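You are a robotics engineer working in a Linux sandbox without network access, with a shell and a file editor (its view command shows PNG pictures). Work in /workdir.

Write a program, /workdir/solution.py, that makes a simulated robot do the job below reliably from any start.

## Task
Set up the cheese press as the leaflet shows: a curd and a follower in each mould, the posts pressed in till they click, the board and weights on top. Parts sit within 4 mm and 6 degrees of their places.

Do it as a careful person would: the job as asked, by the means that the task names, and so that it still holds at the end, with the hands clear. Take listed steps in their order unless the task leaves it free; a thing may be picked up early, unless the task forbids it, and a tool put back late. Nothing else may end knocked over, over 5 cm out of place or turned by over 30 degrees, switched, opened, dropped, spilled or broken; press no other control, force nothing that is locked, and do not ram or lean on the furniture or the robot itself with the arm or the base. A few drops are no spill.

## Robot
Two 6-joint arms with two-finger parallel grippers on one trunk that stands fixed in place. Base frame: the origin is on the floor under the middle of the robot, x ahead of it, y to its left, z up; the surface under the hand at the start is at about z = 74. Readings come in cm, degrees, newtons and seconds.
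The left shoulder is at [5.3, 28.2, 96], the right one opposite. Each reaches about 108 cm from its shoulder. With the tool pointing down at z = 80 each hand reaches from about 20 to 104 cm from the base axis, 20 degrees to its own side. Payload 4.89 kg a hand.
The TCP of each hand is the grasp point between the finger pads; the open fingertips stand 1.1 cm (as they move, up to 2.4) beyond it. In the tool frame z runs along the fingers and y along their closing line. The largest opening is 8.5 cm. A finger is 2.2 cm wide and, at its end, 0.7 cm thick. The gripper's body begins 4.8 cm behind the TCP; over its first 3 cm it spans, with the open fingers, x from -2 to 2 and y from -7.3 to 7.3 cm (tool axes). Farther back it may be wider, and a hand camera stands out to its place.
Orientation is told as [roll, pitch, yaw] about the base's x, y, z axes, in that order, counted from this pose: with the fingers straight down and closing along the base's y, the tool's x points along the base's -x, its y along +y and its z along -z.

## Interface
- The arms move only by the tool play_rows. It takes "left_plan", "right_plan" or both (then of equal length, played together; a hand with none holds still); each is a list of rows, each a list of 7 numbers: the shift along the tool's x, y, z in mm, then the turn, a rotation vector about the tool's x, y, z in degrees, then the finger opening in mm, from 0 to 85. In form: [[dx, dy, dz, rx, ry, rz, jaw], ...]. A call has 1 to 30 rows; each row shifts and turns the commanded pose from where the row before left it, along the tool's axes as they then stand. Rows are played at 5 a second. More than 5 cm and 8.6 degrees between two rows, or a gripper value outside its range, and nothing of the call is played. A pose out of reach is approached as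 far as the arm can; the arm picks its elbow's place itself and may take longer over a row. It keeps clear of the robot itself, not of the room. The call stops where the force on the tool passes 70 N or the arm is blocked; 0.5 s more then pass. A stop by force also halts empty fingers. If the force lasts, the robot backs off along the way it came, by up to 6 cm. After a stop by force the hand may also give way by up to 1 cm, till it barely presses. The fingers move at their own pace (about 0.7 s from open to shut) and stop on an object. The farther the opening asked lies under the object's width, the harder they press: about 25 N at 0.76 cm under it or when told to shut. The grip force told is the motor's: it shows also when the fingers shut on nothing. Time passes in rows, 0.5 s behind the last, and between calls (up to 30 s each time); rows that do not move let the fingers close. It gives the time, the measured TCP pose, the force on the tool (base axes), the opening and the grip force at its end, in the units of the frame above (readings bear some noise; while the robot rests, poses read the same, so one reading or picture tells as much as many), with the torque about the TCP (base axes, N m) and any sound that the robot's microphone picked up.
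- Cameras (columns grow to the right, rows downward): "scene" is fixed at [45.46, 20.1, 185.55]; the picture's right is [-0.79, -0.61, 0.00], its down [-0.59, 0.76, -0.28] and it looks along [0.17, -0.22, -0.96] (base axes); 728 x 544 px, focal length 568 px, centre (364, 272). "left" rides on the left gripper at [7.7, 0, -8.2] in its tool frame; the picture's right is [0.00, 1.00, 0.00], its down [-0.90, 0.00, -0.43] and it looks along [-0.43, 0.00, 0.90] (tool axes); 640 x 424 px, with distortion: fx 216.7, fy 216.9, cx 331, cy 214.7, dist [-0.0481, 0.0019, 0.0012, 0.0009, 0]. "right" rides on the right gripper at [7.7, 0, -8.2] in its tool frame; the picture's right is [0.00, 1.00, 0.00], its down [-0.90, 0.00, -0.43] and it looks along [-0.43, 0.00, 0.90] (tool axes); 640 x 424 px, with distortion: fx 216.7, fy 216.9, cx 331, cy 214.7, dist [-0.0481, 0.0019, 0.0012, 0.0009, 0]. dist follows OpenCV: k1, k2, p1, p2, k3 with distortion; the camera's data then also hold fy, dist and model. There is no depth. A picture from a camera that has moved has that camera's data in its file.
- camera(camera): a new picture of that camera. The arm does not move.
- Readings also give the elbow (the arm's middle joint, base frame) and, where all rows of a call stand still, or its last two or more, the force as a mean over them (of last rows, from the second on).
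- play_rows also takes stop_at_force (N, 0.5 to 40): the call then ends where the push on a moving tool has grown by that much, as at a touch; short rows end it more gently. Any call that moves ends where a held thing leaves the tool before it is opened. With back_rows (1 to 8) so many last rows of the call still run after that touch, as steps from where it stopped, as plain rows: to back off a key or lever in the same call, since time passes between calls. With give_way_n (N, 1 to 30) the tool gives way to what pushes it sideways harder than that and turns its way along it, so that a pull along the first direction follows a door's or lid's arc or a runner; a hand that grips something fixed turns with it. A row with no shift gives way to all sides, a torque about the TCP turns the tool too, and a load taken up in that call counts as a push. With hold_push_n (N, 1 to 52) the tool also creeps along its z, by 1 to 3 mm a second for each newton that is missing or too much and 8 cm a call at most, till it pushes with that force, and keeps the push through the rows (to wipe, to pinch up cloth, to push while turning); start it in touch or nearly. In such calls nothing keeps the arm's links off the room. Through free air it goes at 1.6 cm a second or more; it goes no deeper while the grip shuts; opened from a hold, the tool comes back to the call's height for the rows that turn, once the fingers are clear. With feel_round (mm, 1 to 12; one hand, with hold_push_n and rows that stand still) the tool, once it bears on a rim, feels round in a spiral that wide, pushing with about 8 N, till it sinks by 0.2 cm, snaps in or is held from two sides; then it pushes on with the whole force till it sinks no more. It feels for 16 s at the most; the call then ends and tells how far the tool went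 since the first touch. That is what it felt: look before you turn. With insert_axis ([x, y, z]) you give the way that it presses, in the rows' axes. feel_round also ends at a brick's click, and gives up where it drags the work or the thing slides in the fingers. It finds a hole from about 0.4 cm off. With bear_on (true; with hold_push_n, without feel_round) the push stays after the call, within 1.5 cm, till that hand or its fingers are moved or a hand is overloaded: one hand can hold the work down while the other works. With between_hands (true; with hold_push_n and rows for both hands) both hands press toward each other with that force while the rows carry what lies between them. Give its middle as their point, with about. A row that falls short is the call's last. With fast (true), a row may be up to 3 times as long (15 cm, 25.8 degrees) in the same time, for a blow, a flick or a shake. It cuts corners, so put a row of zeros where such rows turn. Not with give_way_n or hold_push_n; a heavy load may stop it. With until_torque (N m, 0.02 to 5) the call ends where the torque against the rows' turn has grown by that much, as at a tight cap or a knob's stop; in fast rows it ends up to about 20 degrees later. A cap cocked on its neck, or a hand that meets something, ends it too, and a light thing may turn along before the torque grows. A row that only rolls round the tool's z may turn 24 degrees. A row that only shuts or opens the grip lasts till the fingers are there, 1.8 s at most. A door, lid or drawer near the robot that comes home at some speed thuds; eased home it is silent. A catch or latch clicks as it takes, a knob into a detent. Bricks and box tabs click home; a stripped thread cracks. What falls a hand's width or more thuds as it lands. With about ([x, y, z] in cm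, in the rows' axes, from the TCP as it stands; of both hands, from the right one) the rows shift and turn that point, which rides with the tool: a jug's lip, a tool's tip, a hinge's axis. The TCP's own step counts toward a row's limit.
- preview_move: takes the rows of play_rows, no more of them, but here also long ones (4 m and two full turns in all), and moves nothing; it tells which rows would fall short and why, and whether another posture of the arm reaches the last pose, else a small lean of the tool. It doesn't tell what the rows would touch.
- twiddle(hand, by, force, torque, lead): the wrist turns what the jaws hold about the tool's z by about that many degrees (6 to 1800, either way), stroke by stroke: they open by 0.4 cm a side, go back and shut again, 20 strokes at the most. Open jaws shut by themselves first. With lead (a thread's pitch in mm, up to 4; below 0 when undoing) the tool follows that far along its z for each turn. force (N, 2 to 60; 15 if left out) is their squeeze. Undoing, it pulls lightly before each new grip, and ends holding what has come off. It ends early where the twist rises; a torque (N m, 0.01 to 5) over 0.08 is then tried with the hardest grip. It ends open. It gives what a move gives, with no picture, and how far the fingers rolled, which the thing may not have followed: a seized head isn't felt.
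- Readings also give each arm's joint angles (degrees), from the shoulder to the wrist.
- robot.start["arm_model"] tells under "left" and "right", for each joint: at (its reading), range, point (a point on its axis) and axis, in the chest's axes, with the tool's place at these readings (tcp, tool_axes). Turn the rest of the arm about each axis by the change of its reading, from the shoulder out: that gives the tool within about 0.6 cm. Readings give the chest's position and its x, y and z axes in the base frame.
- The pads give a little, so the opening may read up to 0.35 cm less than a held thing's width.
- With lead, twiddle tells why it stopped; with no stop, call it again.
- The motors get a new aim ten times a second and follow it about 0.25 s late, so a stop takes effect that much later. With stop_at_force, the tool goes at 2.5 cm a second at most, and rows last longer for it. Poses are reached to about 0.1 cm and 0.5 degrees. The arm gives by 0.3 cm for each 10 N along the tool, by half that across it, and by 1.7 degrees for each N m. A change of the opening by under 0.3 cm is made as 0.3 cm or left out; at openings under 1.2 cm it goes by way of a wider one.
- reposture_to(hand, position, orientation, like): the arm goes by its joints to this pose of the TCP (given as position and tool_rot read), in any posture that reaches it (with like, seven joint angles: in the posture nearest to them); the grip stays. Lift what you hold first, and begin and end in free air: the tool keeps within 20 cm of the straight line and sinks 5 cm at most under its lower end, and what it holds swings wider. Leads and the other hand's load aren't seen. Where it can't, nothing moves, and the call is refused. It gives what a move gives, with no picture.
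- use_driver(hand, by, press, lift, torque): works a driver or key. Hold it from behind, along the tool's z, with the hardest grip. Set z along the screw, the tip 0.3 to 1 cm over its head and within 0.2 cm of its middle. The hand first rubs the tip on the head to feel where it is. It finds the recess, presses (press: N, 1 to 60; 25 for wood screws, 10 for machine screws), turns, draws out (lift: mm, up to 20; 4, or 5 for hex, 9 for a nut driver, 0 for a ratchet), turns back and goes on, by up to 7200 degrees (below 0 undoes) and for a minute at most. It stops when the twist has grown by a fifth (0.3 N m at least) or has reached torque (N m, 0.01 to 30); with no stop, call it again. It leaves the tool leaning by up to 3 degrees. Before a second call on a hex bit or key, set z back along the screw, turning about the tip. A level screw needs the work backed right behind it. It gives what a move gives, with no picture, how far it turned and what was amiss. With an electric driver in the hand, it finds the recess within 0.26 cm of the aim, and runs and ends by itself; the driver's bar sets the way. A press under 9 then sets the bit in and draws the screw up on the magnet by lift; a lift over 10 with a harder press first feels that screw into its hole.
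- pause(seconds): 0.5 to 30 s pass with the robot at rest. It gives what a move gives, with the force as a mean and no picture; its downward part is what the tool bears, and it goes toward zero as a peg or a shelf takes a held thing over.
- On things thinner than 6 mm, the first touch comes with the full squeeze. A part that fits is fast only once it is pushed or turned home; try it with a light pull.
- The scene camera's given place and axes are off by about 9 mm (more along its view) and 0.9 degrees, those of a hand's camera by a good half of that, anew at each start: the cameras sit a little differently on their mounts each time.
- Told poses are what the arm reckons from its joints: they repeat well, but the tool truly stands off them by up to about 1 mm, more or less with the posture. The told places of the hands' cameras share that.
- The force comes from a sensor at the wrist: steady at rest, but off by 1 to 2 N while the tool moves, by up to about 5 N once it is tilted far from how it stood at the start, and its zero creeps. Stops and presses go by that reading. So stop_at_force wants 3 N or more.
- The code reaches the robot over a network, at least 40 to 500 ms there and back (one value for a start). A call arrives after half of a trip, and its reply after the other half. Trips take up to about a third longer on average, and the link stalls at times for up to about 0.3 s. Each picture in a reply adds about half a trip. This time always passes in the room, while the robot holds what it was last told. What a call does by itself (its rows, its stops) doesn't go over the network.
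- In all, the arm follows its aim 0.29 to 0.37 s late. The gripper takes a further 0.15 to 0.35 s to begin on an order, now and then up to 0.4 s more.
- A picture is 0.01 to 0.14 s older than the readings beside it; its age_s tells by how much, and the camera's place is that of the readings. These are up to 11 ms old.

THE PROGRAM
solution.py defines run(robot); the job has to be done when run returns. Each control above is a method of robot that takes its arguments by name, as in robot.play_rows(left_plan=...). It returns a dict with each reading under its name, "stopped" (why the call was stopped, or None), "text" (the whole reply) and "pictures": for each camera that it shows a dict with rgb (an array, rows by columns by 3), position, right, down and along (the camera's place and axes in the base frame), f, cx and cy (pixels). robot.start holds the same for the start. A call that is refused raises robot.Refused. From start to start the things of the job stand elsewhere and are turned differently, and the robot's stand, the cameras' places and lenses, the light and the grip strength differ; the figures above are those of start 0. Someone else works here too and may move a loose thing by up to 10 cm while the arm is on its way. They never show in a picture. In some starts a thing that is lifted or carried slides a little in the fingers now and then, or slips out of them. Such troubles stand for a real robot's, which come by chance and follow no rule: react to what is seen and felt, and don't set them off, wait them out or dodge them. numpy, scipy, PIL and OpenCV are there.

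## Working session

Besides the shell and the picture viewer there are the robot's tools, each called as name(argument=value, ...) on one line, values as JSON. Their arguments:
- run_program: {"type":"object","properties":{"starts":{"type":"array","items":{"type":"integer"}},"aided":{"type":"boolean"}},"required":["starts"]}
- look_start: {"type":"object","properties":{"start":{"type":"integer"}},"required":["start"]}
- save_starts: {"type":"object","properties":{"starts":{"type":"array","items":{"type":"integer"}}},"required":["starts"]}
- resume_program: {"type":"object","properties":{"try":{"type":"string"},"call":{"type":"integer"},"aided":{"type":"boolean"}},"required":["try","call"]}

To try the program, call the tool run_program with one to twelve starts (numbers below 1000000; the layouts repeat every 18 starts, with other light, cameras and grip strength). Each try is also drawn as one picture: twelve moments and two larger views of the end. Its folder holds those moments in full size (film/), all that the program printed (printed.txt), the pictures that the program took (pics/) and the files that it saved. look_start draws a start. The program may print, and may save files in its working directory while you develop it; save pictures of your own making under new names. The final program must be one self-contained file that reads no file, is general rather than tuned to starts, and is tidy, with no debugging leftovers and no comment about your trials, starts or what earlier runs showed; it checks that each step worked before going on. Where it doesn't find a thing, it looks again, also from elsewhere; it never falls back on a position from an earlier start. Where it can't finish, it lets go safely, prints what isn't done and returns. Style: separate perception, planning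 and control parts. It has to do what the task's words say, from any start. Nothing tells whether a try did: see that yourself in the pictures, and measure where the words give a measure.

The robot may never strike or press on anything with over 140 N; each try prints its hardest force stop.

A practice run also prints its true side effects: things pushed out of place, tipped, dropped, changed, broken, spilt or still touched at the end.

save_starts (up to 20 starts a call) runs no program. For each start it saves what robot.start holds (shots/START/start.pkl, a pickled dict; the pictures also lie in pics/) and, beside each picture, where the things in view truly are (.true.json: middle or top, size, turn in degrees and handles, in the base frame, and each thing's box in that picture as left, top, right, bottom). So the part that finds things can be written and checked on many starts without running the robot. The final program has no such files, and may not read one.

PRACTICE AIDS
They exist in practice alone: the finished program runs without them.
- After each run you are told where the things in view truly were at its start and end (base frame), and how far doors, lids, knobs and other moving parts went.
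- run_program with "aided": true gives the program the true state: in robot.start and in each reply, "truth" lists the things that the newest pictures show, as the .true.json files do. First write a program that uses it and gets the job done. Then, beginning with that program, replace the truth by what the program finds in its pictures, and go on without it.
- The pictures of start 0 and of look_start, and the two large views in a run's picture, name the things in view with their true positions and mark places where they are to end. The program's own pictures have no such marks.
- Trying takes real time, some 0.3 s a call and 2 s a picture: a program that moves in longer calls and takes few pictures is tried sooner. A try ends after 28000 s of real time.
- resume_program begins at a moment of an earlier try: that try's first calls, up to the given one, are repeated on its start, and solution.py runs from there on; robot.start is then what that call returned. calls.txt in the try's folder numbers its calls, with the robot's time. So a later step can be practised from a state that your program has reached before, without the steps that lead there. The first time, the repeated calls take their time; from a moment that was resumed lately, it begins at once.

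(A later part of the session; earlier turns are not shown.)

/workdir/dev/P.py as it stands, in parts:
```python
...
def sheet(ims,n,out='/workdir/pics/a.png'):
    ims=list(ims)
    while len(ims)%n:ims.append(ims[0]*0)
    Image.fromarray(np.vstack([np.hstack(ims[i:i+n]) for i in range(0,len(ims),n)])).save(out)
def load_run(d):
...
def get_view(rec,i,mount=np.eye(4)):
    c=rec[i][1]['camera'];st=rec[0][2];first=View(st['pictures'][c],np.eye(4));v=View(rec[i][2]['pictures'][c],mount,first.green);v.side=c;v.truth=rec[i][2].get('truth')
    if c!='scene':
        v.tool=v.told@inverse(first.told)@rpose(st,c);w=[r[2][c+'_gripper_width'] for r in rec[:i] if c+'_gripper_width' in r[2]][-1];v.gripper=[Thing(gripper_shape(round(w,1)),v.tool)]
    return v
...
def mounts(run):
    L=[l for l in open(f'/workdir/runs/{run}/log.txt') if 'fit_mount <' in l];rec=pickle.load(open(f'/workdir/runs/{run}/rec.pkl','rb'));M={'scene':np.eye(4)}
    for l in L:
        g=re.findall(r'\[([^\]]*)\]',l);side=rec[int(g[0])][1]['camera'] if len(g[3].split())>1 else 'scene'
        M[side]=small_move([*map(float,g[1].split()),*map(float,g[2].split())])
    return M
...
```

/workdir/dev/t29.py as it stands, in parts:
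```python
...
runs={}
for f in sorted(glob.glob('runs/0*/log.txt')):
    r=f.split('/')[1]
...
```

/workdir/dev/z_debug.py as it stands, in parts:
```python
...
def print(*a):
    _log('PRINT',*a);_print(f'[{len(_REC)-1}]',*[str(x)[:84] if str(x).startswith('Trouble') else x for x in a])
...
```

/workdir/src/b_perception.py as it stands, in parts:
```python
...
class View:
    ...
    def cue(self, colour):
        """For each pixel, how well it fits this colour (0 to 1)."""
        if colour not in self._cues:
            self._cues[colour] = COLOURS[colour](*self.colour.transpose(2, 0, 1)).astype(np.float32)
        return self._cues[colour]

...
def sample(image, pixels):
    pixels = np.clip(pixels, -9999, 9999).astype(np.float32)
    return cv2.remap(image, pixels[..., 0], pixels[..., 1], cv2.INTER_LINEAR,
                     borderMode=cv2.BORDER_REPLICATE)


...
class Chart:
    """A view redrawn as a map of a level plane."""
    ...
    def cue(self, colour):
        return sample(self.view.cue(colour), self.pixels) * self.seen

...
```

run_program(starts=[212,213,214,215,216,217,218,219,220,221,222,223], aided=true)

```text
start 212: the program ran to its end; ended at 785 s after 384 calls; force stops 0; side effects: none; picture: runs/023_start212/film.png
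truly, at the start (base frame, cm): cheese press base middle [90.9, -11.4, 75.8], turned -83.0 degrees; drip pan middle [103.2, -49.1, 75.0], turned 80.0 degrees; cheese mould middle [76.7, -8.0, 77.3], turned 107.0 degrees; curd round middle [79.4, -44.0, 76.0], turned -103.0 degrees; follower middle [91.5, -31.1, 76.9], turned 56.0 degrees; cheese mould middle [67.2, -50.2, 77.3], turned -103.0 degrees; curd round middle [68.6, -30.1, 76.8], turned 96.0 degrees; follower middle [89.8, -56.2, 76.9], turned 86.0 degrees; pressing board middle [78.2, 17.2, 76.4], turned -95.0 degrees; iron weight middle [65.4, 6.9, 75.3], turned 71.0 degrees; iron weight middle [64.0, -2.0, 75.3], turned -23.0 degrees; iron weight middle [66.6, -13.7, 75.3], turned -35.0 degrees; press post middle [90.5, 26.1, 83.1], turned -86.0 degrees; press post middle [90.9, 21.1, 83.1], turned -86.0 degrees; press post middle [91.2, 16.1, 83.1], turned -86.0 degrees; press post middle [91.6, 11.1, 83.1], turned -86.0 degrees
truly, at the end (base frame, cm): cheese press base middle [90.9, -11.5, 75.8], turned -83.0 degrees; drip pan middle [88.7, -11.7, 78.0], turned -83.0 degrees; cheese mould middle [91.5, -15.2, 80.7], turned 101.0 degrees; follower middle [91.5, -15.2, 84.7], turned 63.0 degrees; cheese mould middle [90.4, -7.7, 80.7], turned -38.0 degrees; follower middle [90.4, -7.8, 84.7], turned 93.0 degrees; pressing board middle [90.9, -11.5, 90.0], turned -83.0 degrees; iron weight middle [90.8, -11.5, 90.3], turned 94.0 degrees; iron weight middle [91.6, -17.5, 90.3], turned 12.0 degrees; iron weight middle [90.1, -5.4, 90.3], turned -165.0 degrees; press post middle [87.6, -21.7, 83.6], turned -69.0 degrees; press post middle [85.3, -2.3, 83.6], turned -97.0 degrees; press post middle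 [94.2, -1.2, 83.6], turned -112.0 degrees; press post middle [96.6, -20.6, 83.6], turned -98.0 degrees
[384] The cheese press is set up.
calls 385 pics 98 cpu 53 snaps 4

start 213: the program ran to its end; ended at 998 s after 519 calls; force stops 0; side effects: none; picture: runs/023_start213/film.png
truly, at the start (base frame, cm): cheese press base middle [83.6, 4.1, 75.8], turned 3.0 degrees; drip pan middle [84.8, -26.6, 75.0], turned 177.0 degrees; cheese mould middle [67.5, -42.2, 77.3], turned 10.0 degrees; curd round middle [67.1, -9.9, 76.8], turned -140.0 degrees; follower middle [83.5, -39.2, 76.9], turned -120.0 degrees; cheese mould middle [98.7, -11.1, 77.3], turned -35.0 degrees; curd round middle [67.1, -33.6, 76.0], turned -67.0 degrees; follower middle [83.0, -8.9, 76.9], turned -143.0 degrees; pressing board middle [78.2, 27.7, 76.4], turned -94.0 degrees; iron weight middle [63.7, -0.5, 75.3], turned -134.0 degrees; iron weight middle [95.8, 46.5, 75.3], turned 8.0 degrees; iron weight middle [59.4, 9.0, 75.3], turned 142.0 degrees; press post middle [93.3, 31.3, 83.1], turned -95.0 degrees; press post middle [92.8, 26.4, 83.1], turned -95.0 degrees; press post middle [92.4, 21.4, 83.1], turned -95.0 degrees; press post middle [91.9, 16.4, 83.1], turned -95.0 degrees
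truly, at the end (base frame, cm): cheese press base middle [83.6, 4.1, 75.8], turned 3.0 degrees; drip pan middle [83.7, 1.9, 78.0], turned 3.0 degrees; cheese mould middle [79.9, 3.9, 80.7], turned 151.0 degrees; follower middle [79.9, 3.9, 84.7], turned -157.0 degrees; pressing board middle [83.6, 4.1, 90.0], turned -177.0 degrees; iron weight middle [77.5, 3.7, 90.3], turned -112.0 degrees; iron weight middle [89.6, 4.4, 90.3], turned 2.0 degrees; iron weight middle [83.6, 4.1, 90.3], turned 153.0 degrees; press post middle [93.7, 0.2, 83.6], turned -87.0 degrees; press post middle [93.2, 9.1, 83.6], turned -58.0 degrees; press post middle [74.1, -1.0, 83.6], turned -85.0 degrees; press post middle [73.6, 8.0, 83.6], turned -93.0 degrees
[84] Trouble: a move was stopped in row 8 (right hand): the held thing left the tool; the
[119] Trouble: a mould was hemmed in and had to be pushed free.
[434] Trouble: a move was stopped in row 4 (left hand): the held thing left the tool; the 
[519] The cheese press is set up.
calls 520 pics 143 cpu 87 snaps 4

start 214: the program ran to its end; ended at 825 s after 241 calls; force stops 0; side effects: none; picture: runs/023_start214/film.png
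truly, at the start (base frame, cm): cheese press base middle [75.0, 4.4, 75.8], turned -92.0 degrees; drip pan middle [86.0, -19.7, 75.0], turned 0.0 degrees; cheese mould middle [63.6, -39.8, 77.3], turned 13.0 degrees; curd round middle [60.2, 7.3, 76.0], turned -169.0 degrees; follower middle [75.6, -46.3, 76.9], turned 83.0 degrees; cheese mould middle [62.2, -30.6, 77.3], turned -79.0 degrees; curd round middle [81.3, -32.1, 76.0], turned 69.0 degrees; follower middle [72.4, -14.2, 76.9], turned -30.0 degrees; pressing board middle [74.0, 31.9, 76.4], turned -92.0 degrees; iron weight middle [63.9, 50.8, 75.3], turned -83.0 degrees; iron weight middle [60.6, 39.2, 75.3], turned -27.0 degrees; iron weight middle [60.2, 18.4, 75.3], turned 58.0 degrees; press post middle [87.4, 35.8, 83.1], turned -91.0 degrees; press post middle [87.3, 30.8, 83.1], turned -91.0 degrees; press post middle [87.2, 25.8, 83.1], turned -91.0 degrees; press post middle [87.1, 20.8, 83.1], turned -91.0 degrees
truly, at the end (base frame, cm): cheese press base middle [74.9, 4.4, 75.8], turned -92.0 degrees; drip pan middle [72.7, 4.4, 78.0], turned -92.0 degrees; cheese mould middle [63.6, -39.8, 77.3], turned 13.0 degrees; curd round middle [60.2, 7.3, 76.0], turned -169.0 degrees; follower middle [75.6, -46.3, 76.9], turned 83.0 degrees; cheese mould middle [75.1, 8.2, 80.7], turned -53.0 degrees; curd round middle [81.3, -32.1, 76.0], turned 69.0 degrees; follower middle [72.4, -14.2, 76.9], turned -30.0 degrees; pressing board middle [74.0, 31.9, 76.4], turned -92.0 degrees; iron weight middle [63.9, 50.8, 75.3], turned -83.0 degrees; iron weight middle [60.6, 39.2, 75.3], turned -27.0 degrees; iron weight middle [60.2, 18.4, 75.3], turned 58.0 degrees; press post middle [87.4, 35.8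, 83.1], turned -91.0 degrees; press post middle [87.3, 30.8, 83.1], turned -91.0 degrees; press post middle [87.2, 25.8, 83.1], turned -91.0 degrees; press post middle [87.1, 20.8, 83.1], turned -91.0 degrees
[102] Trouble: the mould is not where it was seen.
[124] Trouble: a mould is nowhere to be seen.
[137] Trouble: a mould is nowhere to be seen.
[149] Trouble: there is no free way for the left arm.
[170] Trouble: a mould is nowhere to be seen.
[185] Trouble: a mould is nowhere to be seen.
[202] Trouble: a mould is nowhere to be seen.
[224] Trouble: a mould is nowhere to be seen.
[239] Trouble: a mould is nowhere to be seen.
[239] Stopped: a step failed too often.
[241] Not done: mould, curd, curd, follower, follower, post, post, post, post, board, weight, weight, weight.
calls 242 pics 93 cpu 374 snaps 0

start 215: the program ran to its end; ended at 683 s after 366 calls; force stops 0; side effects: none; picture: runs/023_start215/film.png
truly, at the start (base frame, cm): cheese press base middle [71.2, -10.2, 75.8], turned -85.0 degrees; drip pan middle [77.6, -49.0, 75.0], turned 128.0 degrees; cheese mould middle [63.1, -30.1, 77.3], turned -102.0 degrees; curd round middle [51.2, -4.8, 76.0], turned -81.0 degrees; follower middle [51.4, -46.5, 76.9], turned -42.0 degrees; cheese mould middle [60.5, -44.6, 77.3], turned -85.0 degrees; curd round middle [48.3, -36.2, 76.8], turned 5.0 degrees; follower middle [57.2, -57.4, 76.9], turned 103.0 degrees; pressing board middle [63.5, 17.0, 76.4], turned -90.0 degrees; iron weight middle [70.8, 35.2, 75.3], turned 119.0 degrees; iron weight middle [51.0, 20.7, 75.3], turned 99.0 degrees; iron weight middle [54.0, -15.7, 75.3], turned 139.0 degrees; press post middle [75.8, 26.3, 83.1], turned -89.0 degrees; press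 post middle [75.9, 21.3, 83.1], turned -89.0 degrees; press post middle [76.0, 16.3, 83.1], turned -89.0 degrees; press post middle [76.1, 11.3, 83.1], turned -89.0 degrees
truly, at the end (base frame, cm): cheese press base middle [71.3, -10.2, 75.8], turned -85.0 degrees; drip pan middle [69.0, -10.5, 78.0], turned -85.0 degrees; cheese mould middle [71.6, -14.0, 80.7], turned -100.0 degrees; follower middle [71.7, -14.0, 84.7], turned -32.0 degrees; cheese mould middle [70.9, -6.6, 80.7], turned -33.0 degrees; follower middle [70.9, -6.6, 84.7], turned 107.0 degrees; pressing board middle [71.4, -10.3, 90.0], turned -85.0 degrees; iron weight middle [71.9, -16.3, 90.3], turned 108.0 degrees; iron weight middle [70.9, -4.2, 90.3], turned 54.0 degrees; iron weight middle [71.4, -10.3, 90.3], turned 130.0 degrees; press post middle [67.6, -20.4, 83.6], turned -86.0 degrees; press post middle [65.9, -0.8, 83.6], turned -99.0 degrees; press post middle [74.9, -0.1, 83.6], turned -40.0 degrees; press post middle [76.6, -19.6, 83.6], turned -114.0 degrees
[366] The cheese press is set up.
calls 367 pics 94 cpu 41 snaps 4

start 216: the program ran to its end; ended at 745 s after 367 calls; force stops 0; side effects: none; picture: runs/023_start216/film.png
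truly, at the start (base frame, cm): cheese press base middle [76.8, -8.3, 75.8], turned -90.0 degrees; drip pan middle [83.3, -34.2, 75.0], turned -90.0 degrees; cheese mould middle [70.2, -31.7, 77.3], turned -96.0 degrees; curd round middle [51.5, -20.3, 76.5], turned 83.0 degrees; follower middle [69.6, -49.2, 76.9], turned 67.0 degrees; cheese mould middle [61.0, -10.1, 77.3], turned 119.0 degrees; curd round middle [55.9, -30.5, 76.8], turned 94.0 degrees; follower middle [58.1, -48.7, 76.9], turned -172.0 degrees; pressing board middle [67.8, 21.0, 76.4], turned -92.0 degrees; iron weight middle [56.4, 19.5, 75.3], turned 91.0 degrees; iron weight middle [93.4, 31.3, 75.3], turned -106.0 degrees; iron weight middle [59.3, 0.8, 75.3], turned -82.0 degrees; press post middle [84.5, 26.0, 83.1], turned -105.0 degrees; press post middle [83.2, 21.2, 83.1], turned -105.0 degrees; press post middle [82.0, 16.3, 83.1], turned -105.0 degrees; press post middle [80.7, 11.5, 83.1], turned -105.0 degrees
truly, at the end (base frame, cm): cheese press base middle [76.8, -8.3, 75.8], turned -90.0 degrees; drip pan middle [74.6, -8.3, 78.0], turned -90.0 degrees; cheese mould middle [76.8, -4.4, 80.7], turned -67.0 degrees; follower middle [76.9, -12.1, 84.7], turned 69.0 degrees; cheese mould middle [76.9, -12.0, 80.7], turned 119.0 degrees; follower middle [76.9, -4.4, 84.7], turned -167.0 degrees; pressing board middle [76.8, -8.4, 90.0], turned -90.0 degrees; iron weight middle [76.8, -2.4, 90.3], turned 135.0 degrees; iron weight middle [76.9, -14.4, 90.3], turned 165.0 degrees; iron weight middle [76.8, -8.4, 90.3], turned -66.0 degrees; press post middle [81.3, 1.5, 83.6], turned -180.0 degrees; press post middle [72.3, -18.2, 83.6], turned -77.0 degrees; press post middle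 [72.3, 1.4, 83.6], turned -106.0 degrees; press post middle [81.3, -18.1, 83.6], turned -120.0 degrees
[367] The cheese press is set up.
calls 368 pics 93 cpu 39 snaps 4

start 217: the program ran to its end; ended at 902 s after 451 calls; force stops 0; side effects: none; picture: runs/023_start217/film.png
truly, at the start (base frame, cm): cheese press base middle [73.4, -2.4, 75.8], turned 84.0 degrees; drip pan middle [93.8, -23.3, 75.0], turned -174.0 degrees; cheese mould middle [53.8, -3.0, 77.3], turned -128.0 degrees; curd round middle [53.3, -11.8, 76.8], turned 84.0 degrees; follower middle [56.1, -33.6, 76.9], turned -43.0 degrees; cheese mould middle [70.1, -25.7, 77.3], turned -69.0 degrees; curd round middle [59.1, -46.3, 76.0], turned 154.0 degrees; follower middle [77.4, -37.0, 76.9], turned -143.0 degrees; pressing board middle [71.2, 34.1, 76.4], turned -94.0 degrees; iron weight middle [55.8, 47.5, 75.3], turned 37.0 degrees; iron weight middle [53.1, 30.2, 75.3], turned 40.0 degrees; iron weight middle [58.1, 11.4, 75.3], turned -79.0 degrees; press post middle [83.6, 44.0, 83.1], turned -88.0 degrees; press post middle [83.8, 39.0, 83.1], turned -88.0 degrees; press post middle [83.9, 34.0, 83.1], turned -88.0 degrees; press post middle [84.1, 29.0, 83.1], turned -88.0 degrees
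truly, at the end (base frame, cm): cheese press base middle [73.4, -2.4, 75.8], turned 84.0 degrees; drip pan middle [75.7, -2.6, 78.0], turned 85.0 degrees; cheese mould middle [73.8, 1.4, 80.7], turned -117.0 degrees; cheese mould middle [73.0, -6.3, 80.7], turned -30.0 degrees; follower middle [73.1, -6.2, 84.7], turned -134.0 degrees; pressing board middle [73.4, -2.4, 90.0], turned -96.0 degrees; iron weight middle [74.0, 3.7, 90.3], turned -57.0 degrees; iron weight middle [72.8, -8.4, 90.3], turned 77.0 degrees; iron weight middle [73.3, -2.4, 90.3], turned -87.0 degrees; press post middle [77.0, -12.6, 83.6], turned -94.0 degrees; press post middle [69.9, 7.8, 83.6], turned -49.0 degrees; press post middle [68.0, -11.7, 83.6], turned -91.0 degrees; press post middle [78.8, 6.9, 83.6], turned -50.0 degrees
[174] Trouble: no curd can be brought to its place.
[451] The cheese press is set up.
calls 452 pics 131 cpu 64 snaps 4

start 218: the program ran to its end; ended at 703 s after 362 calls; force stops 0; side effects: none; picture: runs/023_start218/film.png
truly, at the start (base frame, cm): cheese press base middle [66.5, -10.0, 75.8], turned -87.0 degrees; drip pan middle [70.5, -35.7, 75.0], turned 112.0 degrees; cheese mould middle [56.7, -33.0, 77.3], turned -84.0 degrees; curd round middle [46.4, -9.3, 76.0], turned -121.0 degrees; follower middle [52.2, -43.2, 76.9], turned 178.0 degrees; cheese mould middle [57.5, -53.0, 77.3], turned -123.0 degrees; curd round middle [49.3, -17.5, 76.0], turned 125.0 degrees; follower middle [75.1, -54.6, 76.9], turned 37.0 degrees; pressing board middle [56.5, 20.3, 76.4], turned -93.0 degrees; iron weight middle [43.7, 25.6, 75.3], turned 152.0 degrees; iron weight middle [39.3, 4.2, 75.3], turned -93.0 degrees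; iron weight middle [44.0, 16.5, 75.3], turned -73.0 degrees; press post middle [72.7, 23.1, 83.1], turned -101.0 degrees; press post middle [71.8, 18.1, 83.1], turned -101.0 degrees; press post middle [70.8, 13.2, 83.1], turned -101.0 degrees; press post middle [69.9, 8.3, 83.1], turned -101.0 degrees
truly, at the end (base frame, cm): cheese press base middle [66.5, -10.0, 75.8], turned -87.0 degrees; drip pan middle [64.2, -10.1, 78.0], turned -87.0 degrees; cheese mould middle [66.6, -13.8, 80.7], turned -80.0 degrees; follower middle [66.6, -13.8, 84.7], turned -180.0 degrees; cheese mould middle [66.2, -6.2, 80.7], turned -135.0 degrees; follower middle [66.3, -6.2, 84.7], turned 39.0 degrees; pressing board middle [66.6, -9.9, 90.0], turned -87.0 degrees; iron weight middle [66.9, -16.0, 90.3], turned 137.0 degrees; iron weight middle [66.6, -10.0, 90.3], turned -106.0 degrees; iron weight middle [66.3, -3.9, 90.3], turned -116.0 degrees; press post middle [61.5, -0.5, 83.6], turned -101.0 degrees; press post middle [62.5, -20.1, 83.6], turned 169.0 degrees; press post middle [71.5, -19.6, 83.6], turned -146.0 degrees; press post middle [70.5, 0.0, 83.6], turned -101.0 degrees
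[362] The cheese press is set up.
calls 363 pics 92 cpu 38 snaps 4

start 219: the program ran to its end; ended at 858 s after 435 calls; force stops 0; side effects: none; picture: runs/023_start219/film.png
truly, at the start (base frame, cm): cheese press base middle [69.1, -4.5, 75.8], turned -90.0 degrees; drip pan middle [81.7, -42.0, 75.0], turned 85.0 degrees; cheese mould middle [78.2, -25.1, 77.3], turned -92.0 degrees; curd round middle [67.9, -52.8, 76.0], turned 148.0 degrees; follower middle [55.1, -52.1, 76.9], turned -111.0 degrees; cheese mould middle [67.5, -23.9, 77.3], turned -51.0 degrees; curd round middle [48.7, -33.7, 76.4], turned -41.0 degrees; follower middle [49.6, -41.8, 76.9], turned 105.0 degrees; pressing board middle [63.5, 22.0, 76.4], turned -90.0 degrees; iron weight middle [52.1, 4.7, 75.3], turned 120.0 degrees; iron weight middle [54.8, 39.0, 75.3], turned 78.0 degrees; iron weight middle [49.4, -7.8, 75.3], turned 59.0 degrees; press post middle [75.2, 28.8, 83.1], turned -75.0 degrees; press post middle [76.4, 24.0, 83.1], turned -75.0 degrees; press post middle [77.7, 19.2, 83.1], turned -75.0 degrees; press post middle [79.0, 14.3, 83.1], turned -75.0 degrees
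truly, at the end (base frame, cm): cheese press base middle [69.1, -4.5, 75.8], turned -90.0 degrees; drip pan middle [66.9, -4.5, 78.0], turned -90.0 degrees; cheese mould middle [69.1, -0.8, 80.7], turned -48.0 degrees; follower middle [69.1, -0.8, 84.7], turned -100.0 degrees; cheese mould middle [69.2, -8.4, 80.7], turned -51.0 degrees; follower middle [69.2, -8.5, 84.7], turned 107.0 degrees; pressing board middle [69.1, -4.6, 90.0], turned -90.0 degrees; iron weight middle [69.1, -4.6, 90.3], turned 117.0 degrees; iron weight middle [69.0, -10.6, 90.3], turned -12.0 degrees; iron weight middle [69.1, 1.5, 90.3], turned 117.0 degrees; press post middle [73.6, -14.4, 83.6], turned -74.0 degrees; press post middle [73.6, 5.2, 83.6], turned -48.0 degrees; press post middle [64.6, 5.3, 83.6], turned -76.0 degrees; press post middle [64.6, -14.3, 83.6], turned -60.0 degrees
[153] Trouble: the curd is not where it was seen.
[435] The cheese press is set up.
calls 436 pics 121 cpu 62 snaps 4

start 220: the program ran to its end; ended at 685 s after 362 calls; force stops 0; side effects: none; picture: runs/023_start220/film.png
truly, at the start (base frame, cm): cheese press base middle [65.3, 2.2, 75.8], turned -176.0 degrees; drip pan middle [89.1, -36.4, 75.0], turned 4.0 degrees; cheese mould middle [87.9, -1.4, 77.3], turned 97.0 degrees; curd round middle [76.8, -13.8, 76.0], turned 25.0 degrees; follower middle [67.9, -35.8, 76.9], turned -172.0 degrees; cheese mould middle [77.0, -50.1, 77.3], turned -169.0 degrees; curd round middle [70.1, -24.4, 76.0], turned 178.0 degrees; follower middle [57.7, -37.0, 76.9], turned -27.0 degrees; pressing board middle [68.5, 27.0, 76.4], turned -90.0 degrees; iron weight middle [56.3, 38.6, 75.3], turned -109.0 degrees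; iron weight middle [53.7, 20.7, 75.3], turned -136.0 degrees; iron weight middle [83.3, 8.4, 75.3], turned 85.0 degrees; press post middle [80.7, 32.6, 83.1], turned -75.0 degrees; press post middle [82.0, 27.8, 83.1], turned -75.0 degrees; press post middle [83.3, 22.9, 83.1], turned -75.0 degrees; press post middle [84.6, 18.1, 83.1], turned -75.0 degrees
truly, at the end (base frame, cm): cheese press base middle [65.3, 2.2, 75.8], turned -176.0 degrees; drip pan middle [65.2, 4.5, 78.0], turned -176.0 degrees; cheese mould middle [61.5, 2.0, 80.7], turned 100.0 degrees; follower middle [69.1, 2.6, 84.7], turned -169.0 degrees; cheese mould middle [69.1, 2.6, 80.7], turned -165.0 degrees; follower middle [61.5, 2.0, 84.7], turned -22.0 degrees; pressing board middle [65.3, 2.2, 90.0], turned -176.0 degrees; iron weight middle [71.3, 2.7, 90.3], turned -104.0 degrees; iron weight middle [65.2, 2.1, 90.3], turned -145.0 degrees; iron weight middle [59.2, 1.7, 90.3], turned -119.0 degrees; press post middle [55.2, 6.1, 83.6], turned -87.0 degrees; press post middle [55.8, -2.9, 83.6], turned -56.0 degrees; press post middle [74.8, 7.4, 83.6], turned -41.0 degrees; press post middle [75.4, -1.6, 83.6], turned -41.0 degrees
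[362] The cheese press is set up.
calls 363 pics 91 cpu 37 snaps 4

start 221: the program ran to its end; ended at 736 s after 415 calls; force stops 0; side effects: none; picture: runs/023_start221/film.png
truly, at the start (base frame, cm): cheese press base middle [73.3, 7.5, 75.8], turned 171.0 degrees; drip pan middle [94.4, -28.6, 75.0], turned 38.0 degrees; cheese mould middle [54.4, 3.9, 77.3], turned -56.0 degrees; curd round middle [51.1, -12.1, 76.5], turned -10.0 degrees; follower middle [81.6, -11.6, 76.9], turned 55.0 degrees; cheese mould middle [67.4, -26.7, 77.3], turned 66.0 degrees; curd round middle [67.9, -9.6, 76.0], turned -39.0 degrees; follower middle [68.1, -50.0, 76.9], turned 65.0 degrees; pressing board middle [68.9, 34.7, 76.4], turned -93.0 degrees; iron weight middle [93.5, 40.1, 75.3], turned -163.0 degrees; iron weight middle [52.7, 14.2, 75.3], turned -26.0 degrees; iron weight middle [57.0, 25.4, 75.3], turned 92.0 degrees; press post middle [81.4, 43.8, 83.1], turned -92.0 degrees; press post middle [81.2, 38.8, 83.1], turned -92.0 degrees; press post middle [81.1, 33.8, 83.1], turned -92.0 degrees; press post middle [80.9, 28.9, 83.1], turned -92.0 degrees
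truly, at the end (base frame, cm): cheese press base middle [73.3, 7.4, 75.8], turned 170.0 degrees; drip pan middle [73.8, 9.6, 78.0], turned 170.0 degrees; cheese mould middle [77.2, 6.7, 80.7], turned -48.0 degrees; follower middle [77.2, 6.7, 84.7], turned 61.0 degrees; cheese mould middle [69.6, 8.1, 80.7], turned 89.0 degrees; follower middle [69.7, 8.1, 84.7], turned 75.0 degrees; pressing board middle [73.4, 7.4, 90.0], turned -10.0 degrees; iron weight middle [67.4, 8.4, 90.3], turned -169.0 degrees; iron weight middle [73.4, 7.4, 90.3], turned -34.0 degrees; iron weight middle [79.3, 6.3, 90.3], turned 84.0 degrees; press post middle [83.8, 10.2, 83.6], turned -179.0 degrees; press post middle [62.9, 4.6, 83.6], turned -98.0 degrees; press post middle [64.4, 13.5, 83.6], turned -55.0 degrees; press post middle [82.2, 1.3, 83.6], turned -40.0 degrees
[35] Trouble: the drip pan is not where it was seen.
[415] The cheese press is set up.
calls 416 pics 110 cpu 45 snaps 4

start 222: the program ran to its end; ended at 816 s after 366 calls; force stops 0; side effects: none; picture: runs/023_start222/film.png
truly, at the start (base frame, cm): cheese press base middle [81.2, 3.9, 75.8], turned -96.0 degrees; drip pan middle [98.6, -21.2, 75.0], turned -82.0 degrees; cheese mould middle [95.4, -5.2, 77.3], turned 92.0 degrees; curd round middle [68.0, -28.2, 76.0], turned 165.0 degrees; follower middle [81.2, -39.4, 76.9], turned 165.0 degrees; cheese mould middle [85.6, -24.7, 77.3], turned 65.0 degrees; curd round middle [71.8, -36.7, 76.0], turned 84.0 degrees; follower middle [90.9, -36.7, 76.9], turned -175.0 degrees; pressing board middle [79.6, 41.4, 76.4], turned -90.0 degrees; iron weight middle [65.2, 28.2, 75.3], turned -4.0 degrees; iron weight middle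 [64.9, 0.2, 75.3], turned -21.0 degrees; iron weight middle [66.0, 18.9, 75.3], turned 151.0 degrees; press post middle [93.2, 42.9, 83.1], turned -86.0 degrees; press post middle [93.5, 37.9, 83.1], turned -86.0 degrees; press post middle [93.9, 32.9, 83.1], turned -86.0 degrees; press post middle [94.2, 28.0, 83.1], turned -86.0 degrees
truly, at the end (base frame, cm): cheese press base middle [81.2, 3.9, 75.8], turned -96.0 degrees; drip pan middle [79.0, 4.1, 78.0], turned -95.0 degrees; cheese mould middle [81.0, 0.1, 80.7], turned 129.0 degrees; follower middle [81.0, 0.1, 84.7], turned 172.0 degrees; cheese mould middle [81.6, 7.8, 80.7], turned 88.0 degrees; follower middle [81.6, 7.9, 84.7], turned -162.0 degrees; pressing board middle [81.2, 3.9, 90.0], turned -96.0 degrees; iron weight middle [80.6, -2.2, 90.3], turned -13.0 degrees; iron weight middle [81.2, 3.9, 90.3], turned -42.0 degrees; iron weight middle [81.8, 9.9, 90.3], turned 96.0 degrees; press post middle [86.7, 13.2, 83.6], turned -67.0 degrees; press post middle [84.7, -6.3, 83.6], turned -66.0 degrees; press post middle [77.7, 14.1, 83.6], turned -66.0 degrees; press post middle [75.8, -5.4, 83.6], turned -95.0 degrees
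[366] The cheese press is set up.
calls 367 pics 92 cpu 40 snaps 4

start 223: the program ran to its end; ended at 790 s after 397 calls; force stops 0; side effects: none; picture: runs/023_start223/film.png
truly, at the start (base frame, cm): cheese press base middle [64.4, -0.1, 75.8], turned 174.0 degrees; drip pan middle [72.5, -27.8, 75.0], turned -76.0 degrees; cheese mould middle [56.5, -20.0, 77.3], turned -22.0 degrees; curd round middle [44.2, -27.4, 76.8], turned 95.0 degrees; follower middle [50.6, -44.6, 76.9], turned -108.0 degrees; cheese mould middle [67.1, -43.6, 77.3], turned -18.0 degrees; curd round middle [44.4, -9.4, 76.0], turned -142.0 degrees; follower middle [58.8, -30.1, 76.9], turned -172.0 degrees; pressing board middle [63.5, 22.0, 76.4], turned -87.0 degrees; iron weight middle [44.4, 45.9, 75.3], turned -99.0 degrees; iron weight middle [44.0, 36.4, 75.3], turned 94.0 degrees; iron weight middle [46.7, 21.2, 75.3], turned 132.0 degrees; press post middle [76.0, 30.0, 83.1], turned -91.0 degrees; press post middle [76.0, 25.0, 83.1], turned -91.0 degrees; press post middle [75.9, 20.0, 83.1], turned -91.0 degrees; press post middle [75.8, 15.0, 83.1], turned -91.0 degrees
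truly, at the end (base frame, cm): cheese press base middle [64.5, -0.1, 75.8], turned 174.0 degrees; drip pan middle [64.7, 2.2, 78.0], turned 174.0 degrees; cheese mould middle [68.3, -0.5, 80.7], turned -13.0 degrees; follower middle [60.6, 0.3, 84.7], turned -98.0 degrees; cheese mould middle [60.6, 0.3, 80.7], turned -6.0 degrees; follower middle [68.3, -0.5, 84.7], turned -166.0 degrees; pressing board middle [64.5, 0.0, 90.0], turned -6.0 degrees; iron weight middle [58.5, 0.7, 90.3], turned 50.0 degrees; iron weight middle [70.6, -0.7, 90.3], turned 86.0 degrees; iron weight middle [64.5, 0.0, 90.3], turned 126.0 degrees; press post middle [54.2, -3.5, 83.6], turned -97.0 degrees; press post middle [55.2, 5.5, 83.6], turned -36.0 degrees; press post middle [73.7, -5.6, 83.6], turned -69.0 degrees; press post middle [74.7, 3.3, 83.6], turned -50.0 degrees
[352] Trouble: a move was stopped in row 20 (left hand): the held thing left the tool; the
[397] The cheese press is set up.
calls 398 pics 104 cpu 40 snaps 4
```

```bash
cd /workdir; grep "search < .*mould\|fit_mount" runs/023_start214/log.txt | cut -c1-420 | head -12; ./lq 023_start214 29 150 | grep -v "^\[[0-9]*\] [lr] " | cut -c1-190 | head -40
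```

```text
[3] search < add_standing mould: mould m0.30 at [70.07 73.54 77.3 ] h-0.4 t0.0 ERR [  7.87 104.14   0.  ] tilt 0 | mould m0.30 at [71.57 81.72 77.3 ] h0.4 t0.0 ERR [  9.37 112.32   0.  ] tilt 0 | mould m0.28 at [85.28 74.66 77.3 ] h-0.3 t0.0 ERR [ 23.08 105.26   0.  ] tilt 0 | mould m0.26 at [90.57 73.   77.3 ] h-0.1 t0.0 ERR [ 28.37 103.6    0.  ] tilt 0
[3] search < add_standing mould: mould m0.30 at [70.07 73.54 77.3 ] h-0.4 t0.0 ERR [  7.87 104.14   0.  ] tilt 0 | mould m0.30 at [71.57 81.72 77.3 ] h0.4 t0.0 ERR [  9.37 112.32   0.  ] tilt 0 | mould m0.28 at [85.28 74.66 77.3 ] h-0.3 t0.0 ERR [ 23.08 105.26   0.  ] tilt 0 | mould m0.26 at [90.57 73.   77.3 ] h-0.1 t0.0 ERR [ 28.37 103.6    0.  ] tilt 0
[5] search < add_standing mould: mould m0.51 at [89.65 70.05 77.3 ] h-0.2 t0.0 ERR [ 27.45 100.65   0.  ] tilt 0 | mould m0.47 at [96.21 87.46 77.3 ] h0.1 t0.0 ERR [ 34.01 118.06   0.  ] tilt 0 | mould m0.46 at [106.46 -23.1   77.3 ] h-0.2 t0.0 ERR [44.26  7.5  -0.  ] tilt 0 | mould m0.37 at [91.74 74.76 77.3 ] h-0.4 t0.0 ERR [ 29.54 105.36   0.  ] tilt 0
[5] search < add_standing mould: mould m0.51 at [89.65 70.05 77.3 ] h-0.2 t0.0 ERR [ 27.45 100.65   0.  ] tilt 0 | mould m0.47 at [96.21 87.46 77.3 ] h0.1 t0.0 ERR [ 34.01 118.06   0.  ] tilt 0 | mould m0.46 at [106.46 -23.1   77.3 ] h-0.2 t0.0 ERR [44.26  7.5  -0.  ] tilt 0 | mould m0.37 at [91.74 74.76 77.3 ] h-0.4 t0.0 ERR [ 29.54 105.36   0.  ] tilt 0
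[22] fit_mount < fit_hand_mount [-0.15  0.26  0.22] [-0.13  0.09 -0.61] agree [1. 1. 1. 1. 1.] base m0.00 at [74.99  4.45 75.8 ] h88.3 t0.0 ERR [-0.01  0.05  0.  ] tilt 0 dyaw -179.7
[22] fit_mount < fit_hand_mount [-0.15  0.26  0.22] [-0.13  0.09 -0.61] agree [1. 1. 1. 1. 1.] base m0.00 at [74.99  4.45 75.8 ] h88.3 t0.0 ERR [-0.01  0.05  0.  ] tilt 0 dyaw -179.7
[22] fit_mount < fit_hand_mount [-0.15  0.26  0.22] [-0.13  0.09 -0.61] agree [1. 1. 1. 1. 1.] base m0.00 at [74.99  4.45 75.8 ] h88.3 t0.0 ERR [-0.01  0.05  0.  ] tilt 0 dyaw -179.7
[22] fit_mount < fit_hand_mount [-0.16  0.27  0.22] [-0.12  0.11 -0.64] agree [1. 1. 1. 1. 1.] base m0.00 at [74.99  4.45 75.8 ] h88.4 t0.0 ERR [-0.01  0.05  0.  ] tilt 0 dyaw -179.6 | board m0.00 at [74.05 31.99 76.4 ] h87.9 t0.0 ERR [ 0.05  0.09 -0.  ] tilt 0 dyaw -0.1
[24] fit_mount < calibrate [ 0.47 -0.1  -1.82] [ 0.86  0.8  -0.18] agree [0.83] base m0.00 at [74.99  4.45 75.8 ] h88.4 t0.0 ERR [-0.01  0.05  0.  ] tilt 0 dyaw -179.6 | board m0.00 at [74.05 31.99 76.4 ] h87.9 t0.0 ERR [ 0.05  0.09 -0.  ] tilt 0 dyaw -0.1
[25] search < add_standing mould: mould m0.32 at [73.2  75.77 77.3 ] h0.5 t0.0 ERR [ 11.   106.37  -0.  ] tilt 0 | mould m0.32 at [88.51 76.82 77.3 ] h0.2 t0.0 ERR [ 26.31 107.42  -0.  ] tilt 0 | mould m0.29 at [74.82 84.35 77.3 ] h-0.9 t0.0 ERR [ 12.62 114.95   0.  ] tilt 0 | mould m0.26 at [94.54 83.72 77.3 ] h0.6 t0.0 ERR [ 32.34 114.32   0.  ] tilt 0
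[25] search < add_standing mould: mould m0.32 at [73.2  75.77 77.3 ] h0.5 t0.0 ERR [ 11.   106.37  -0.  ] tilt 0 | mould m0.32 at [88.51 76.82 77.3 ] h0.2 t0.0 ERR [ 26.31 107.42  -0.  ] tilt 0 | mould m0.29 at [74.82 84.35 77.3 ] h-0.9 t0.0 ERR [ 12.62 114.95   0.  ] tilt 0 | mould m0.26 at [94.54 83.72 77.3 ] h0.6 t0.0 ERR [ 32.34 114.32   0.  ] tilt 0
[27] search < add_standing mould: mould m0.68 at [ 62.67 -30.37  77.3 ] h-0.7 t0.0 ERR [ 0.47  0.23 -0.  ] tilt 0 | mould m0.51 at [89.26 68.24 77.3 ] h0.3 t0.0 ERR [27.06 98.84  0.  ] tilt 0 | mould m0.41 at [ 82.87 -18.4   77.3 ] h0.2 t0.0 ERR [20.67 12.2   0.  ] tilt 0 | mould m0.26 at [45.69 20.49 77.3 ] h1.2 t0.0 ERR [-16.51  51.09   0.  ] tilt 0
[45] fit_mount < fit_hand_mount [-0. -0.01 -0.64] [0.48 -0.11 0.35] agree [1. 1. 0.99 1. 1.] base m0.00 at [74.96 4.41 75.8] t0.0 ERR [-0.04 0.01 -0.] tilt 0 d
[45] fit_mount < fit_hand_mount [-0. -0.01 -0.64] [0.48 -0.11 0.35] agree [1. 1. 0.99 1. 1.] base m0.00 at [74.96 4.41 75.8] t0.0 ERR [-0.04 0.01 -0.] tilt 0 d
[45] fit_mount < fit_hand_mount [-0. -0.01 -0.64] [0.48 -0.11 0.35] agree [1. 1. 0.99 1. 1.] base m0.00 at [74.96 4.41 75.8] t0.0 ERR [-0.04 0.01 -0.] tilt 0 d
[45] fit_hand_mount base m1.00 at [74.96 4.41 75.8] t0.0 ERR [-0.04 0.01 -0.] tilt 0 dyaw -179.5
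[45] fit_hand_mount board m1.00 at [73.98 31.92 76.4] t0.0 ERR [-0.02 0.02 -0.] tilt 0 dyaw 0.0
[45] fit_mount < fit_hand_mount [-0. -0.03 -0.64] [0.42 -0.11 0.37] agree [1. 1. 0.99 1. 1.] base m0.00 at [74.96 4.41 75.8] t0.0 ERR [-0.04 0.01 -0.] tilt 0 d
[47] fit_mount < calibrate [0.47 -0.11 -1.85] [0.83 0.79 -0.24] agree [0.83] base m0.00 at [74.96 4.41 75.8] t0.0 ERR [-0.04 0.01 -0.] tilt 0 dyaw -179.6 | boa
[57] choose right cost 0.9 lean 0 0 yaw 0 -92 grip 0.28
[61] observe drip pan m0.99 at [85.98 -19.72 75.] t0.0 ERR [-0.02 -0.02 0.] tilt 0 dyaw 0.4
[61] pick right cost 0.9 lean 0 0 yaw 0 -92 grip 0.28
[64] observe drip pan m0.99 at [85.99 -19.7 75.] t0.0 ERR [-0.01 -0. -0.] tilt 0 dyaw 0.4
[69] held drip pan m0.93 at [72.7 4.42 82.26] t1.2 ERR [0. 0.02 -0.04] tilt 1 shift [0.04 -0.05 0.05] rot [-0.82 0.14 0.54]
[72] held drip pan m0.90 at [72.67 4.55 79.08] t0.4 ERR [-0.03 0.05 -0.02] tilt 0 shift [0. -0.01 0.01] rot [-0.2 -0.2 -0.09]
[78] inspect drip pan m0.97 at [72.7 4.47 78.] t0.0 ERR [0. 0.07 -0.] tilt 0 dyaw 0.4
[78] fit < inspect drip pan m0.99 at [72.7 4.45 77.94] t0.1 ERR [-0. 0.05 -0.06] tilt 0 dyaw 0.5
[78] choose right cost 0.4 lean 0 0 yaw -0 28 grip 6.0
[78] choose left cost 3.5 lean 30 30 yaw -75 -77 grip 6.0
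[82] observe mould m1.00 at [62.24 -30.58 77.3] t0.0 ERR [0.04 0.02 0.] tilt 0
[82] pick right cost 0.1 lean 0 0 yaw 2 28 grip 6.0
[85] observe mould m0.97 at [62.27 -30.58 77.3] t0.0 ERR [0.07 0.02 0.] tilt 0
[90] held mould m0.92 at [75.22 8.1 85.01] t0.2 ERR [0.02 0. 0.01] tilt 0 shift [0.02 -0.14 -0.01] rot [0.04 -0.2 0.]
[93] held mould m0.92 at [75.09 8.2 82.82] t0.3 ERR [-0.01 -0. 0.02] tilt 0 shift [0.01 -0. -0.01] rot [-0.05 -0.04 0.]
[98] inspect mould m0.98 at [75.08 8.2 80.7] t0.0 ERR [-0.02 -0. -0.] tilt 0
[98] choose left cost 3.6 lean 30 30 yaw -75 -92 grip 6.0
[102] observe mould m0.24 at [84.84 86.05 77.3] t0.0 ERR [9.74 77.85 -3.4] tilt 0
[102] PRINT Trouble: the mould is not where it was seen.
[116] fit < best_of curd m0.42 at [72.95 75.18 78.96] t52.2 ERR [12.75 67.88 2.96] tilt 0
[116] fit < best_of curd m0.38 at [73.68 75.73 78.43] t48.0 ERR [13.48 68.43 2.43] tilt 0
[116] fit < best_of curd m0.39 at [73.11 75.5 78.88] t49.9 ERR [12.91 68.2 2.88] tilt 0
[116] fit < best_of curd m0.39 at [73.28 75.54 79.06] t68.5 ERR [13.08 68.24 3.06] tilt 0
[116] fit < best_of curd m0.36 at [72.79 75.74 79.28] t66.8 ERR [12.59 68.44 3.28] tilt 0
[116] fit < best_of curd m0.39 at [73.38 76.6 78.08] t58.6 ERR [13.18 69.3 2.08] tilt 0
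[116] fit < best_of curd m0.41 at [73.88 76.99 77.58] t16.2 ERR [13.68 69.69 1.58] tilt 0
[116] fit < best_of curd m0.42 at [72.69 74. 79.49] t47.8 ERR [12.49 66.7 3.49] tilt 0
[116] fit < best_of curd m0.41 at [73.71 75.63 77.68] t23.2 ERR [13.51 68.33 1.68] tilt 0
[116] fit < best_of curd m0.34 at [73.29 75.21 78.5] t14.3 ERR [13.09 67.91 2.5] tilt 0
[116] fit < best_of curd m0.41 at [73.12 75.64 78.39] t57.0 ERR [12.92 68.34 2.39] tilt 0
[116] fit < best_of curd m0.36 at [73.3 76.19 78.25] t9.9 ERR [13.1 68.89 2.25] tilt 0
[116] fit < best_of curd m0.39 at [74.58 77.64 82.34] t2.2 ERR [14.38 70.34 6.34] tilt 0
[116] fit < best_of curd m0.32 at [73.81 76.71 80.33] t3.8 ERR [13.61 69.41 4.33] tilt 0
```

```bash
cd /workdir && cat > dev/t33.py <<'P'
exec(open('dev/P.py').read())
run='023_start214';rec=load_run(run);M=mounts(run);c=[i for i,r in enumerate(rec) if r[0]=='camera'];print([(i,rec[i][1]['camera'][0]) for i in c[:45]])
v=get_view(rec,c[0],M['scene']);print(v.green)
a=np.hstack([v.rgb.astype('u1'),np.dstack([v.cue('white'),v.cue('table'),v.cue('cream')]).__mul__(255).astype('u1')])
w=get_view(rec,102,M[rec[102][1]['camera']]);print(w.green)
b=np.hstack([w.rgb.astype('u1'),np.dstack([w.cue('white'),w.cue('table'),w.cue('cream')]).__mul__(255).astype('u1')])
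sheet([a,cv2.resize(b,a.shape[1::-1])],1)
P
python dev/t33.py
```

```text
[(3, 's'), (5, 'r'), (8, 'l'), (10, 'l'), (12, 'l'), (14, 'l'), (16, 'l'), (18, 'l'), (20, 'l'), (22, 'l'), (24, 's'), (25, 's'), (27, 'r'), (30, 'l'), (32, 'l'), (34, 'l'), (37, 'r'), (39, 'r'), (41, 'r'), (43, 'r'), (45, 'r'), (47, 's'), (48, 's'), (50, 'r'), (53, 'l'), (55, 'l'), (57, 'l'), (61, 'r'), (64, 'r'), (69, 'r'), (72, 'r'), (78, 'r'), (82, 'r'), (85, 'r'), (90, 'r'), (93, 'r'), (98, 'r'), (102, 'l'), (105, 's'), (108, 'r'), (112, 'l'), (114, 'l'), (116, 'l'), (118, 'l'), (121, 'l')]
[ 0.11 -0.18  4.85]
[-0.2  -0.06  5.03]
```

View /workdir/pics/a.png

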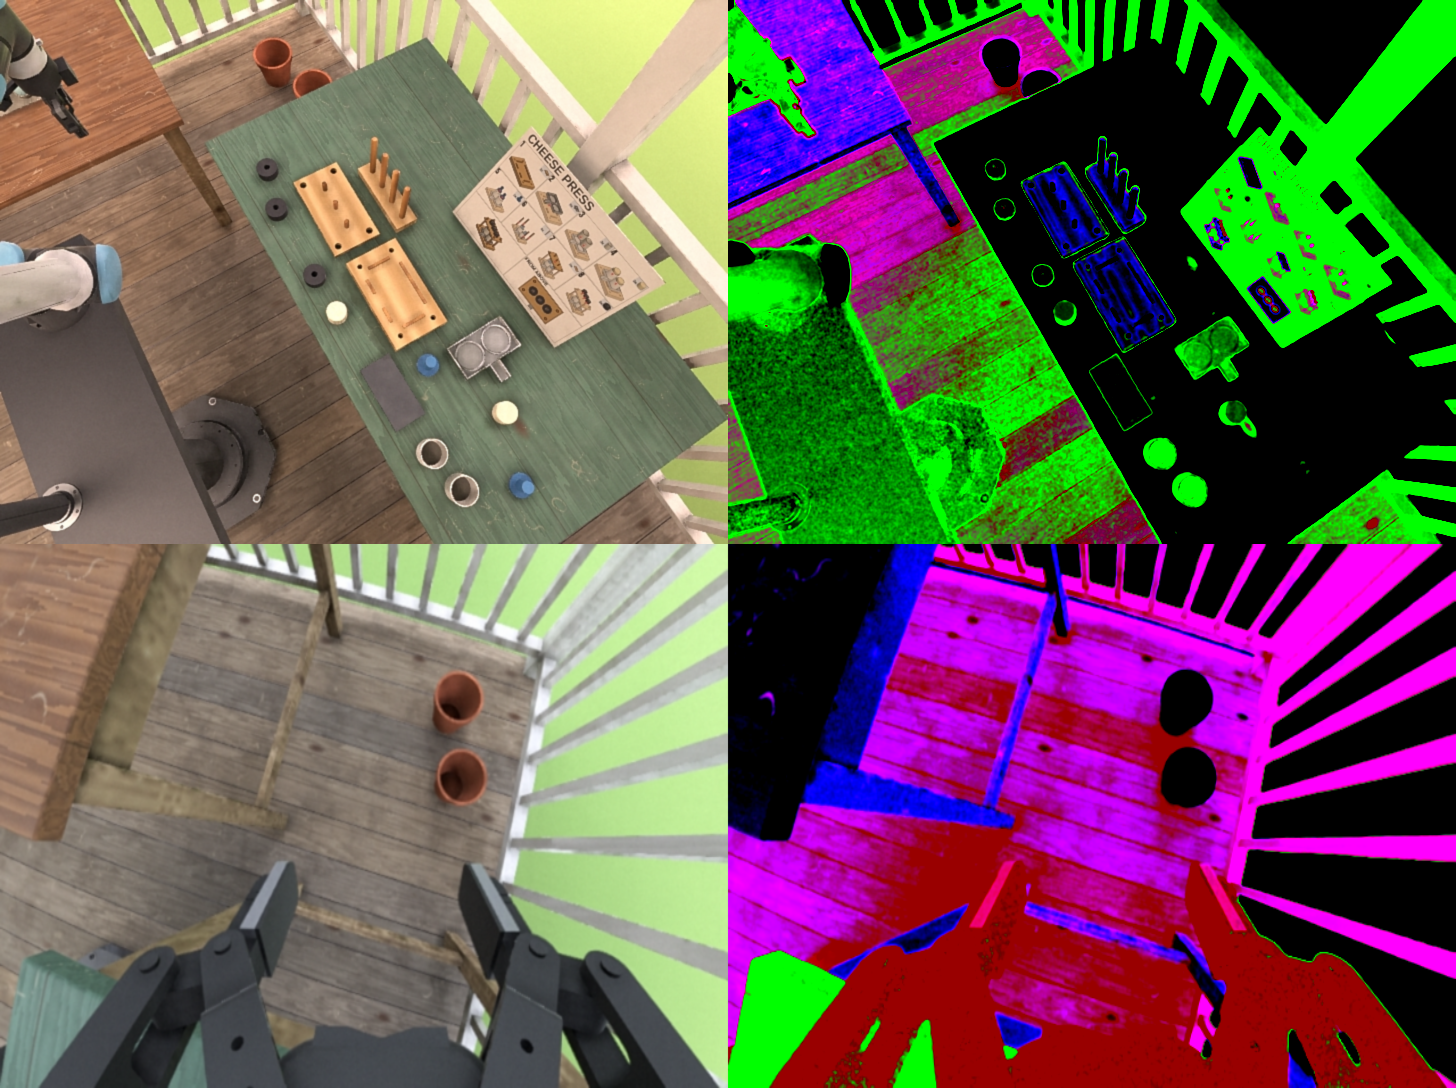

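save_starts(starts=[300,301,302,303,304,305,306,307,308,309,310,311,312,313,314,315,316,317,318,319])

```text
shots/300: start.pkl, pics/000_scene.true.json, pics/000_right.true.json, pics/000_left.true.json
shots/301: start.pkl, pics/000_scene.true.json, pics/000_right.true.json, pics/000_left.true.json
shots/302: start.pkl, pics/000_scene.true.json, pics/000_right.true.json, pics/000_left.true.json
shots/303: start.pkl, pics/000_scene.true.json, pics/000_right.true.json, pics/000_left.true.json
shots/304: start.pkl, pics/000_scene.true.json, pics/000_right.true.json, pics/000_left.true.json
shots/305: start.pkl, pics/000_scene.true.json, pics/000_right.true.json, pics/000_left.true.json
shots/306: start.pkl, pics/000_scene.true.json, pics/000_right.true.json, pics/000_left.true.json
shots/307: start.pkl, pics/000_scene.true.json, pics/000_right.true.json, pics/000_left.true.json
shots/308: start.pkl, pics/000_scene.true.json, pics/000_right.true.json, pics/000_left.true.json
shots/309: start.pkl, pics/000_scene.true.json, pics/000_right.true.json, pics/000_left.true.json
shots/310: start.pkl, pics/000_scene.true.json, pics/000_right.true.json, pics/000_left.true.json
shots/311: start.pkl, pics/000_scene.true.json, pics/000_right.true.json, pics/000_left.true.json
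shots/312: start.pkl, pics/000_scene.true.json, pics/000_right.true.json, pics/000_left.true.json
shots/313: start.pkl, pics/000_scene.true.json, pics/000_right.true.json, pics/000_left.true.json
shots/314: start.pkl, pics/000_scene.true.json, pics/000_right.true.json, pics/000_left.true.json
shots/315: start.pkl, pics/000_scene.true.json, pics/000_right.true.json, pics/000_left.true.json
shots/316: start.pkl, pics/000_scene.true.json, pics/000_right.true.json, pics/000_left.true.json
shots/317: start.pkl, pics/000_scene.true.json, pics/000_right.true.json, pics/000_left.true.json
shots/318: start.pkl, pics/000_scene.true.json, pics/000_right.true.json, pics/000_left.true.json
shots/319: start.pkl, pics/000_scene.true.json, pics/000_right.true.json, pics/000_left.true.json
```

```bash
cd /workdir; ls shots | tr '\n' ' '; cat > dev/t37.py <<'P'
exec(open('dev/P.py').read())
runs={}
for f in sorted(glob.glob('runs/0*/log.txt')):
    r=f.split('/')[1]
    if r>='021':runs[r.split('_')[1]]=r
for run in runs.values():
    rec=load_run(run);c=[i for i,r in enumerate(rec) if r[0]=='camera'];s=run[9:].ljust(4)
    for cam in('scene','left','right'):
        G=[]
        for i in [i for i in c if rec[i][1]['camera']==cam][::4]:
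            v=get_view(rec,i);col=v.colour+v.green
            T=[t for t in rec[0][2]['truth'] if t['name']=='cheese press base'][0]['centre']
            ch=Chart(v,(T[0]-18,T[1]-45),(T[0]+12,T[1]+40),74);p=sample(col,ch.pixels)[ch.seen].astype(float);p=p[p[:,2]>3.8]
            g=p[:,0]+.7*p[:,1];p=p[g<np.percentile(g,15)+.08];G.append(np.median(p,0))
        G=np.array(G);s+=f' | {np.median(G,0)} {np.ptp(G,axis=0)}'
    print(s.replace('0.','.').replace('  ',' '))
P
python dev/t37.py
```

```text
0 1 10 11 12 13 14 15 16 17 2 3 300 301 302 303 304 305 306 307 308 309 310 311 312 313 314 315 316 317 318 319 4 5 6 7 8 9 15  | [-.26 -.11 4.96] [.01 .  .06] | [-.24 -.11 4.8 ] [.03 .01 .22] | [-.23 -.11 4.87] [.02 .01 .33]Traceback (most recent call last):
  File "/workdir/dev/t37.py", line 14, in <module>
    g=p[:,0]+.7*p[:,1];p=p[g<np.percentile(g,15)+.08];G.append(np.median(p,0))
                             ~~~~~~~~~~~~~^^^^^^
    return _quantile_unchecked(
        a, q, axis, out, overwrite_input, method, keepdims, weights)
    return _ureduce(a,
                    func=_quantile_ureduce_func,
    ...<5 lines>...
                    overwrite_input=overwrite_input,
                    method=method)
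    r = func(a, **kwargs)
    result = _quantile(arr,
                       quantiles=q,
    ...<2 lines>...
                       out=out,
                       weights=wgt)
    slices_having_nans = np.isnan(arr[-1, ...])
                                  ~~~^^^^^^^^^
IndexError: index -1 is out of bounds for axis 0 with size 0
```

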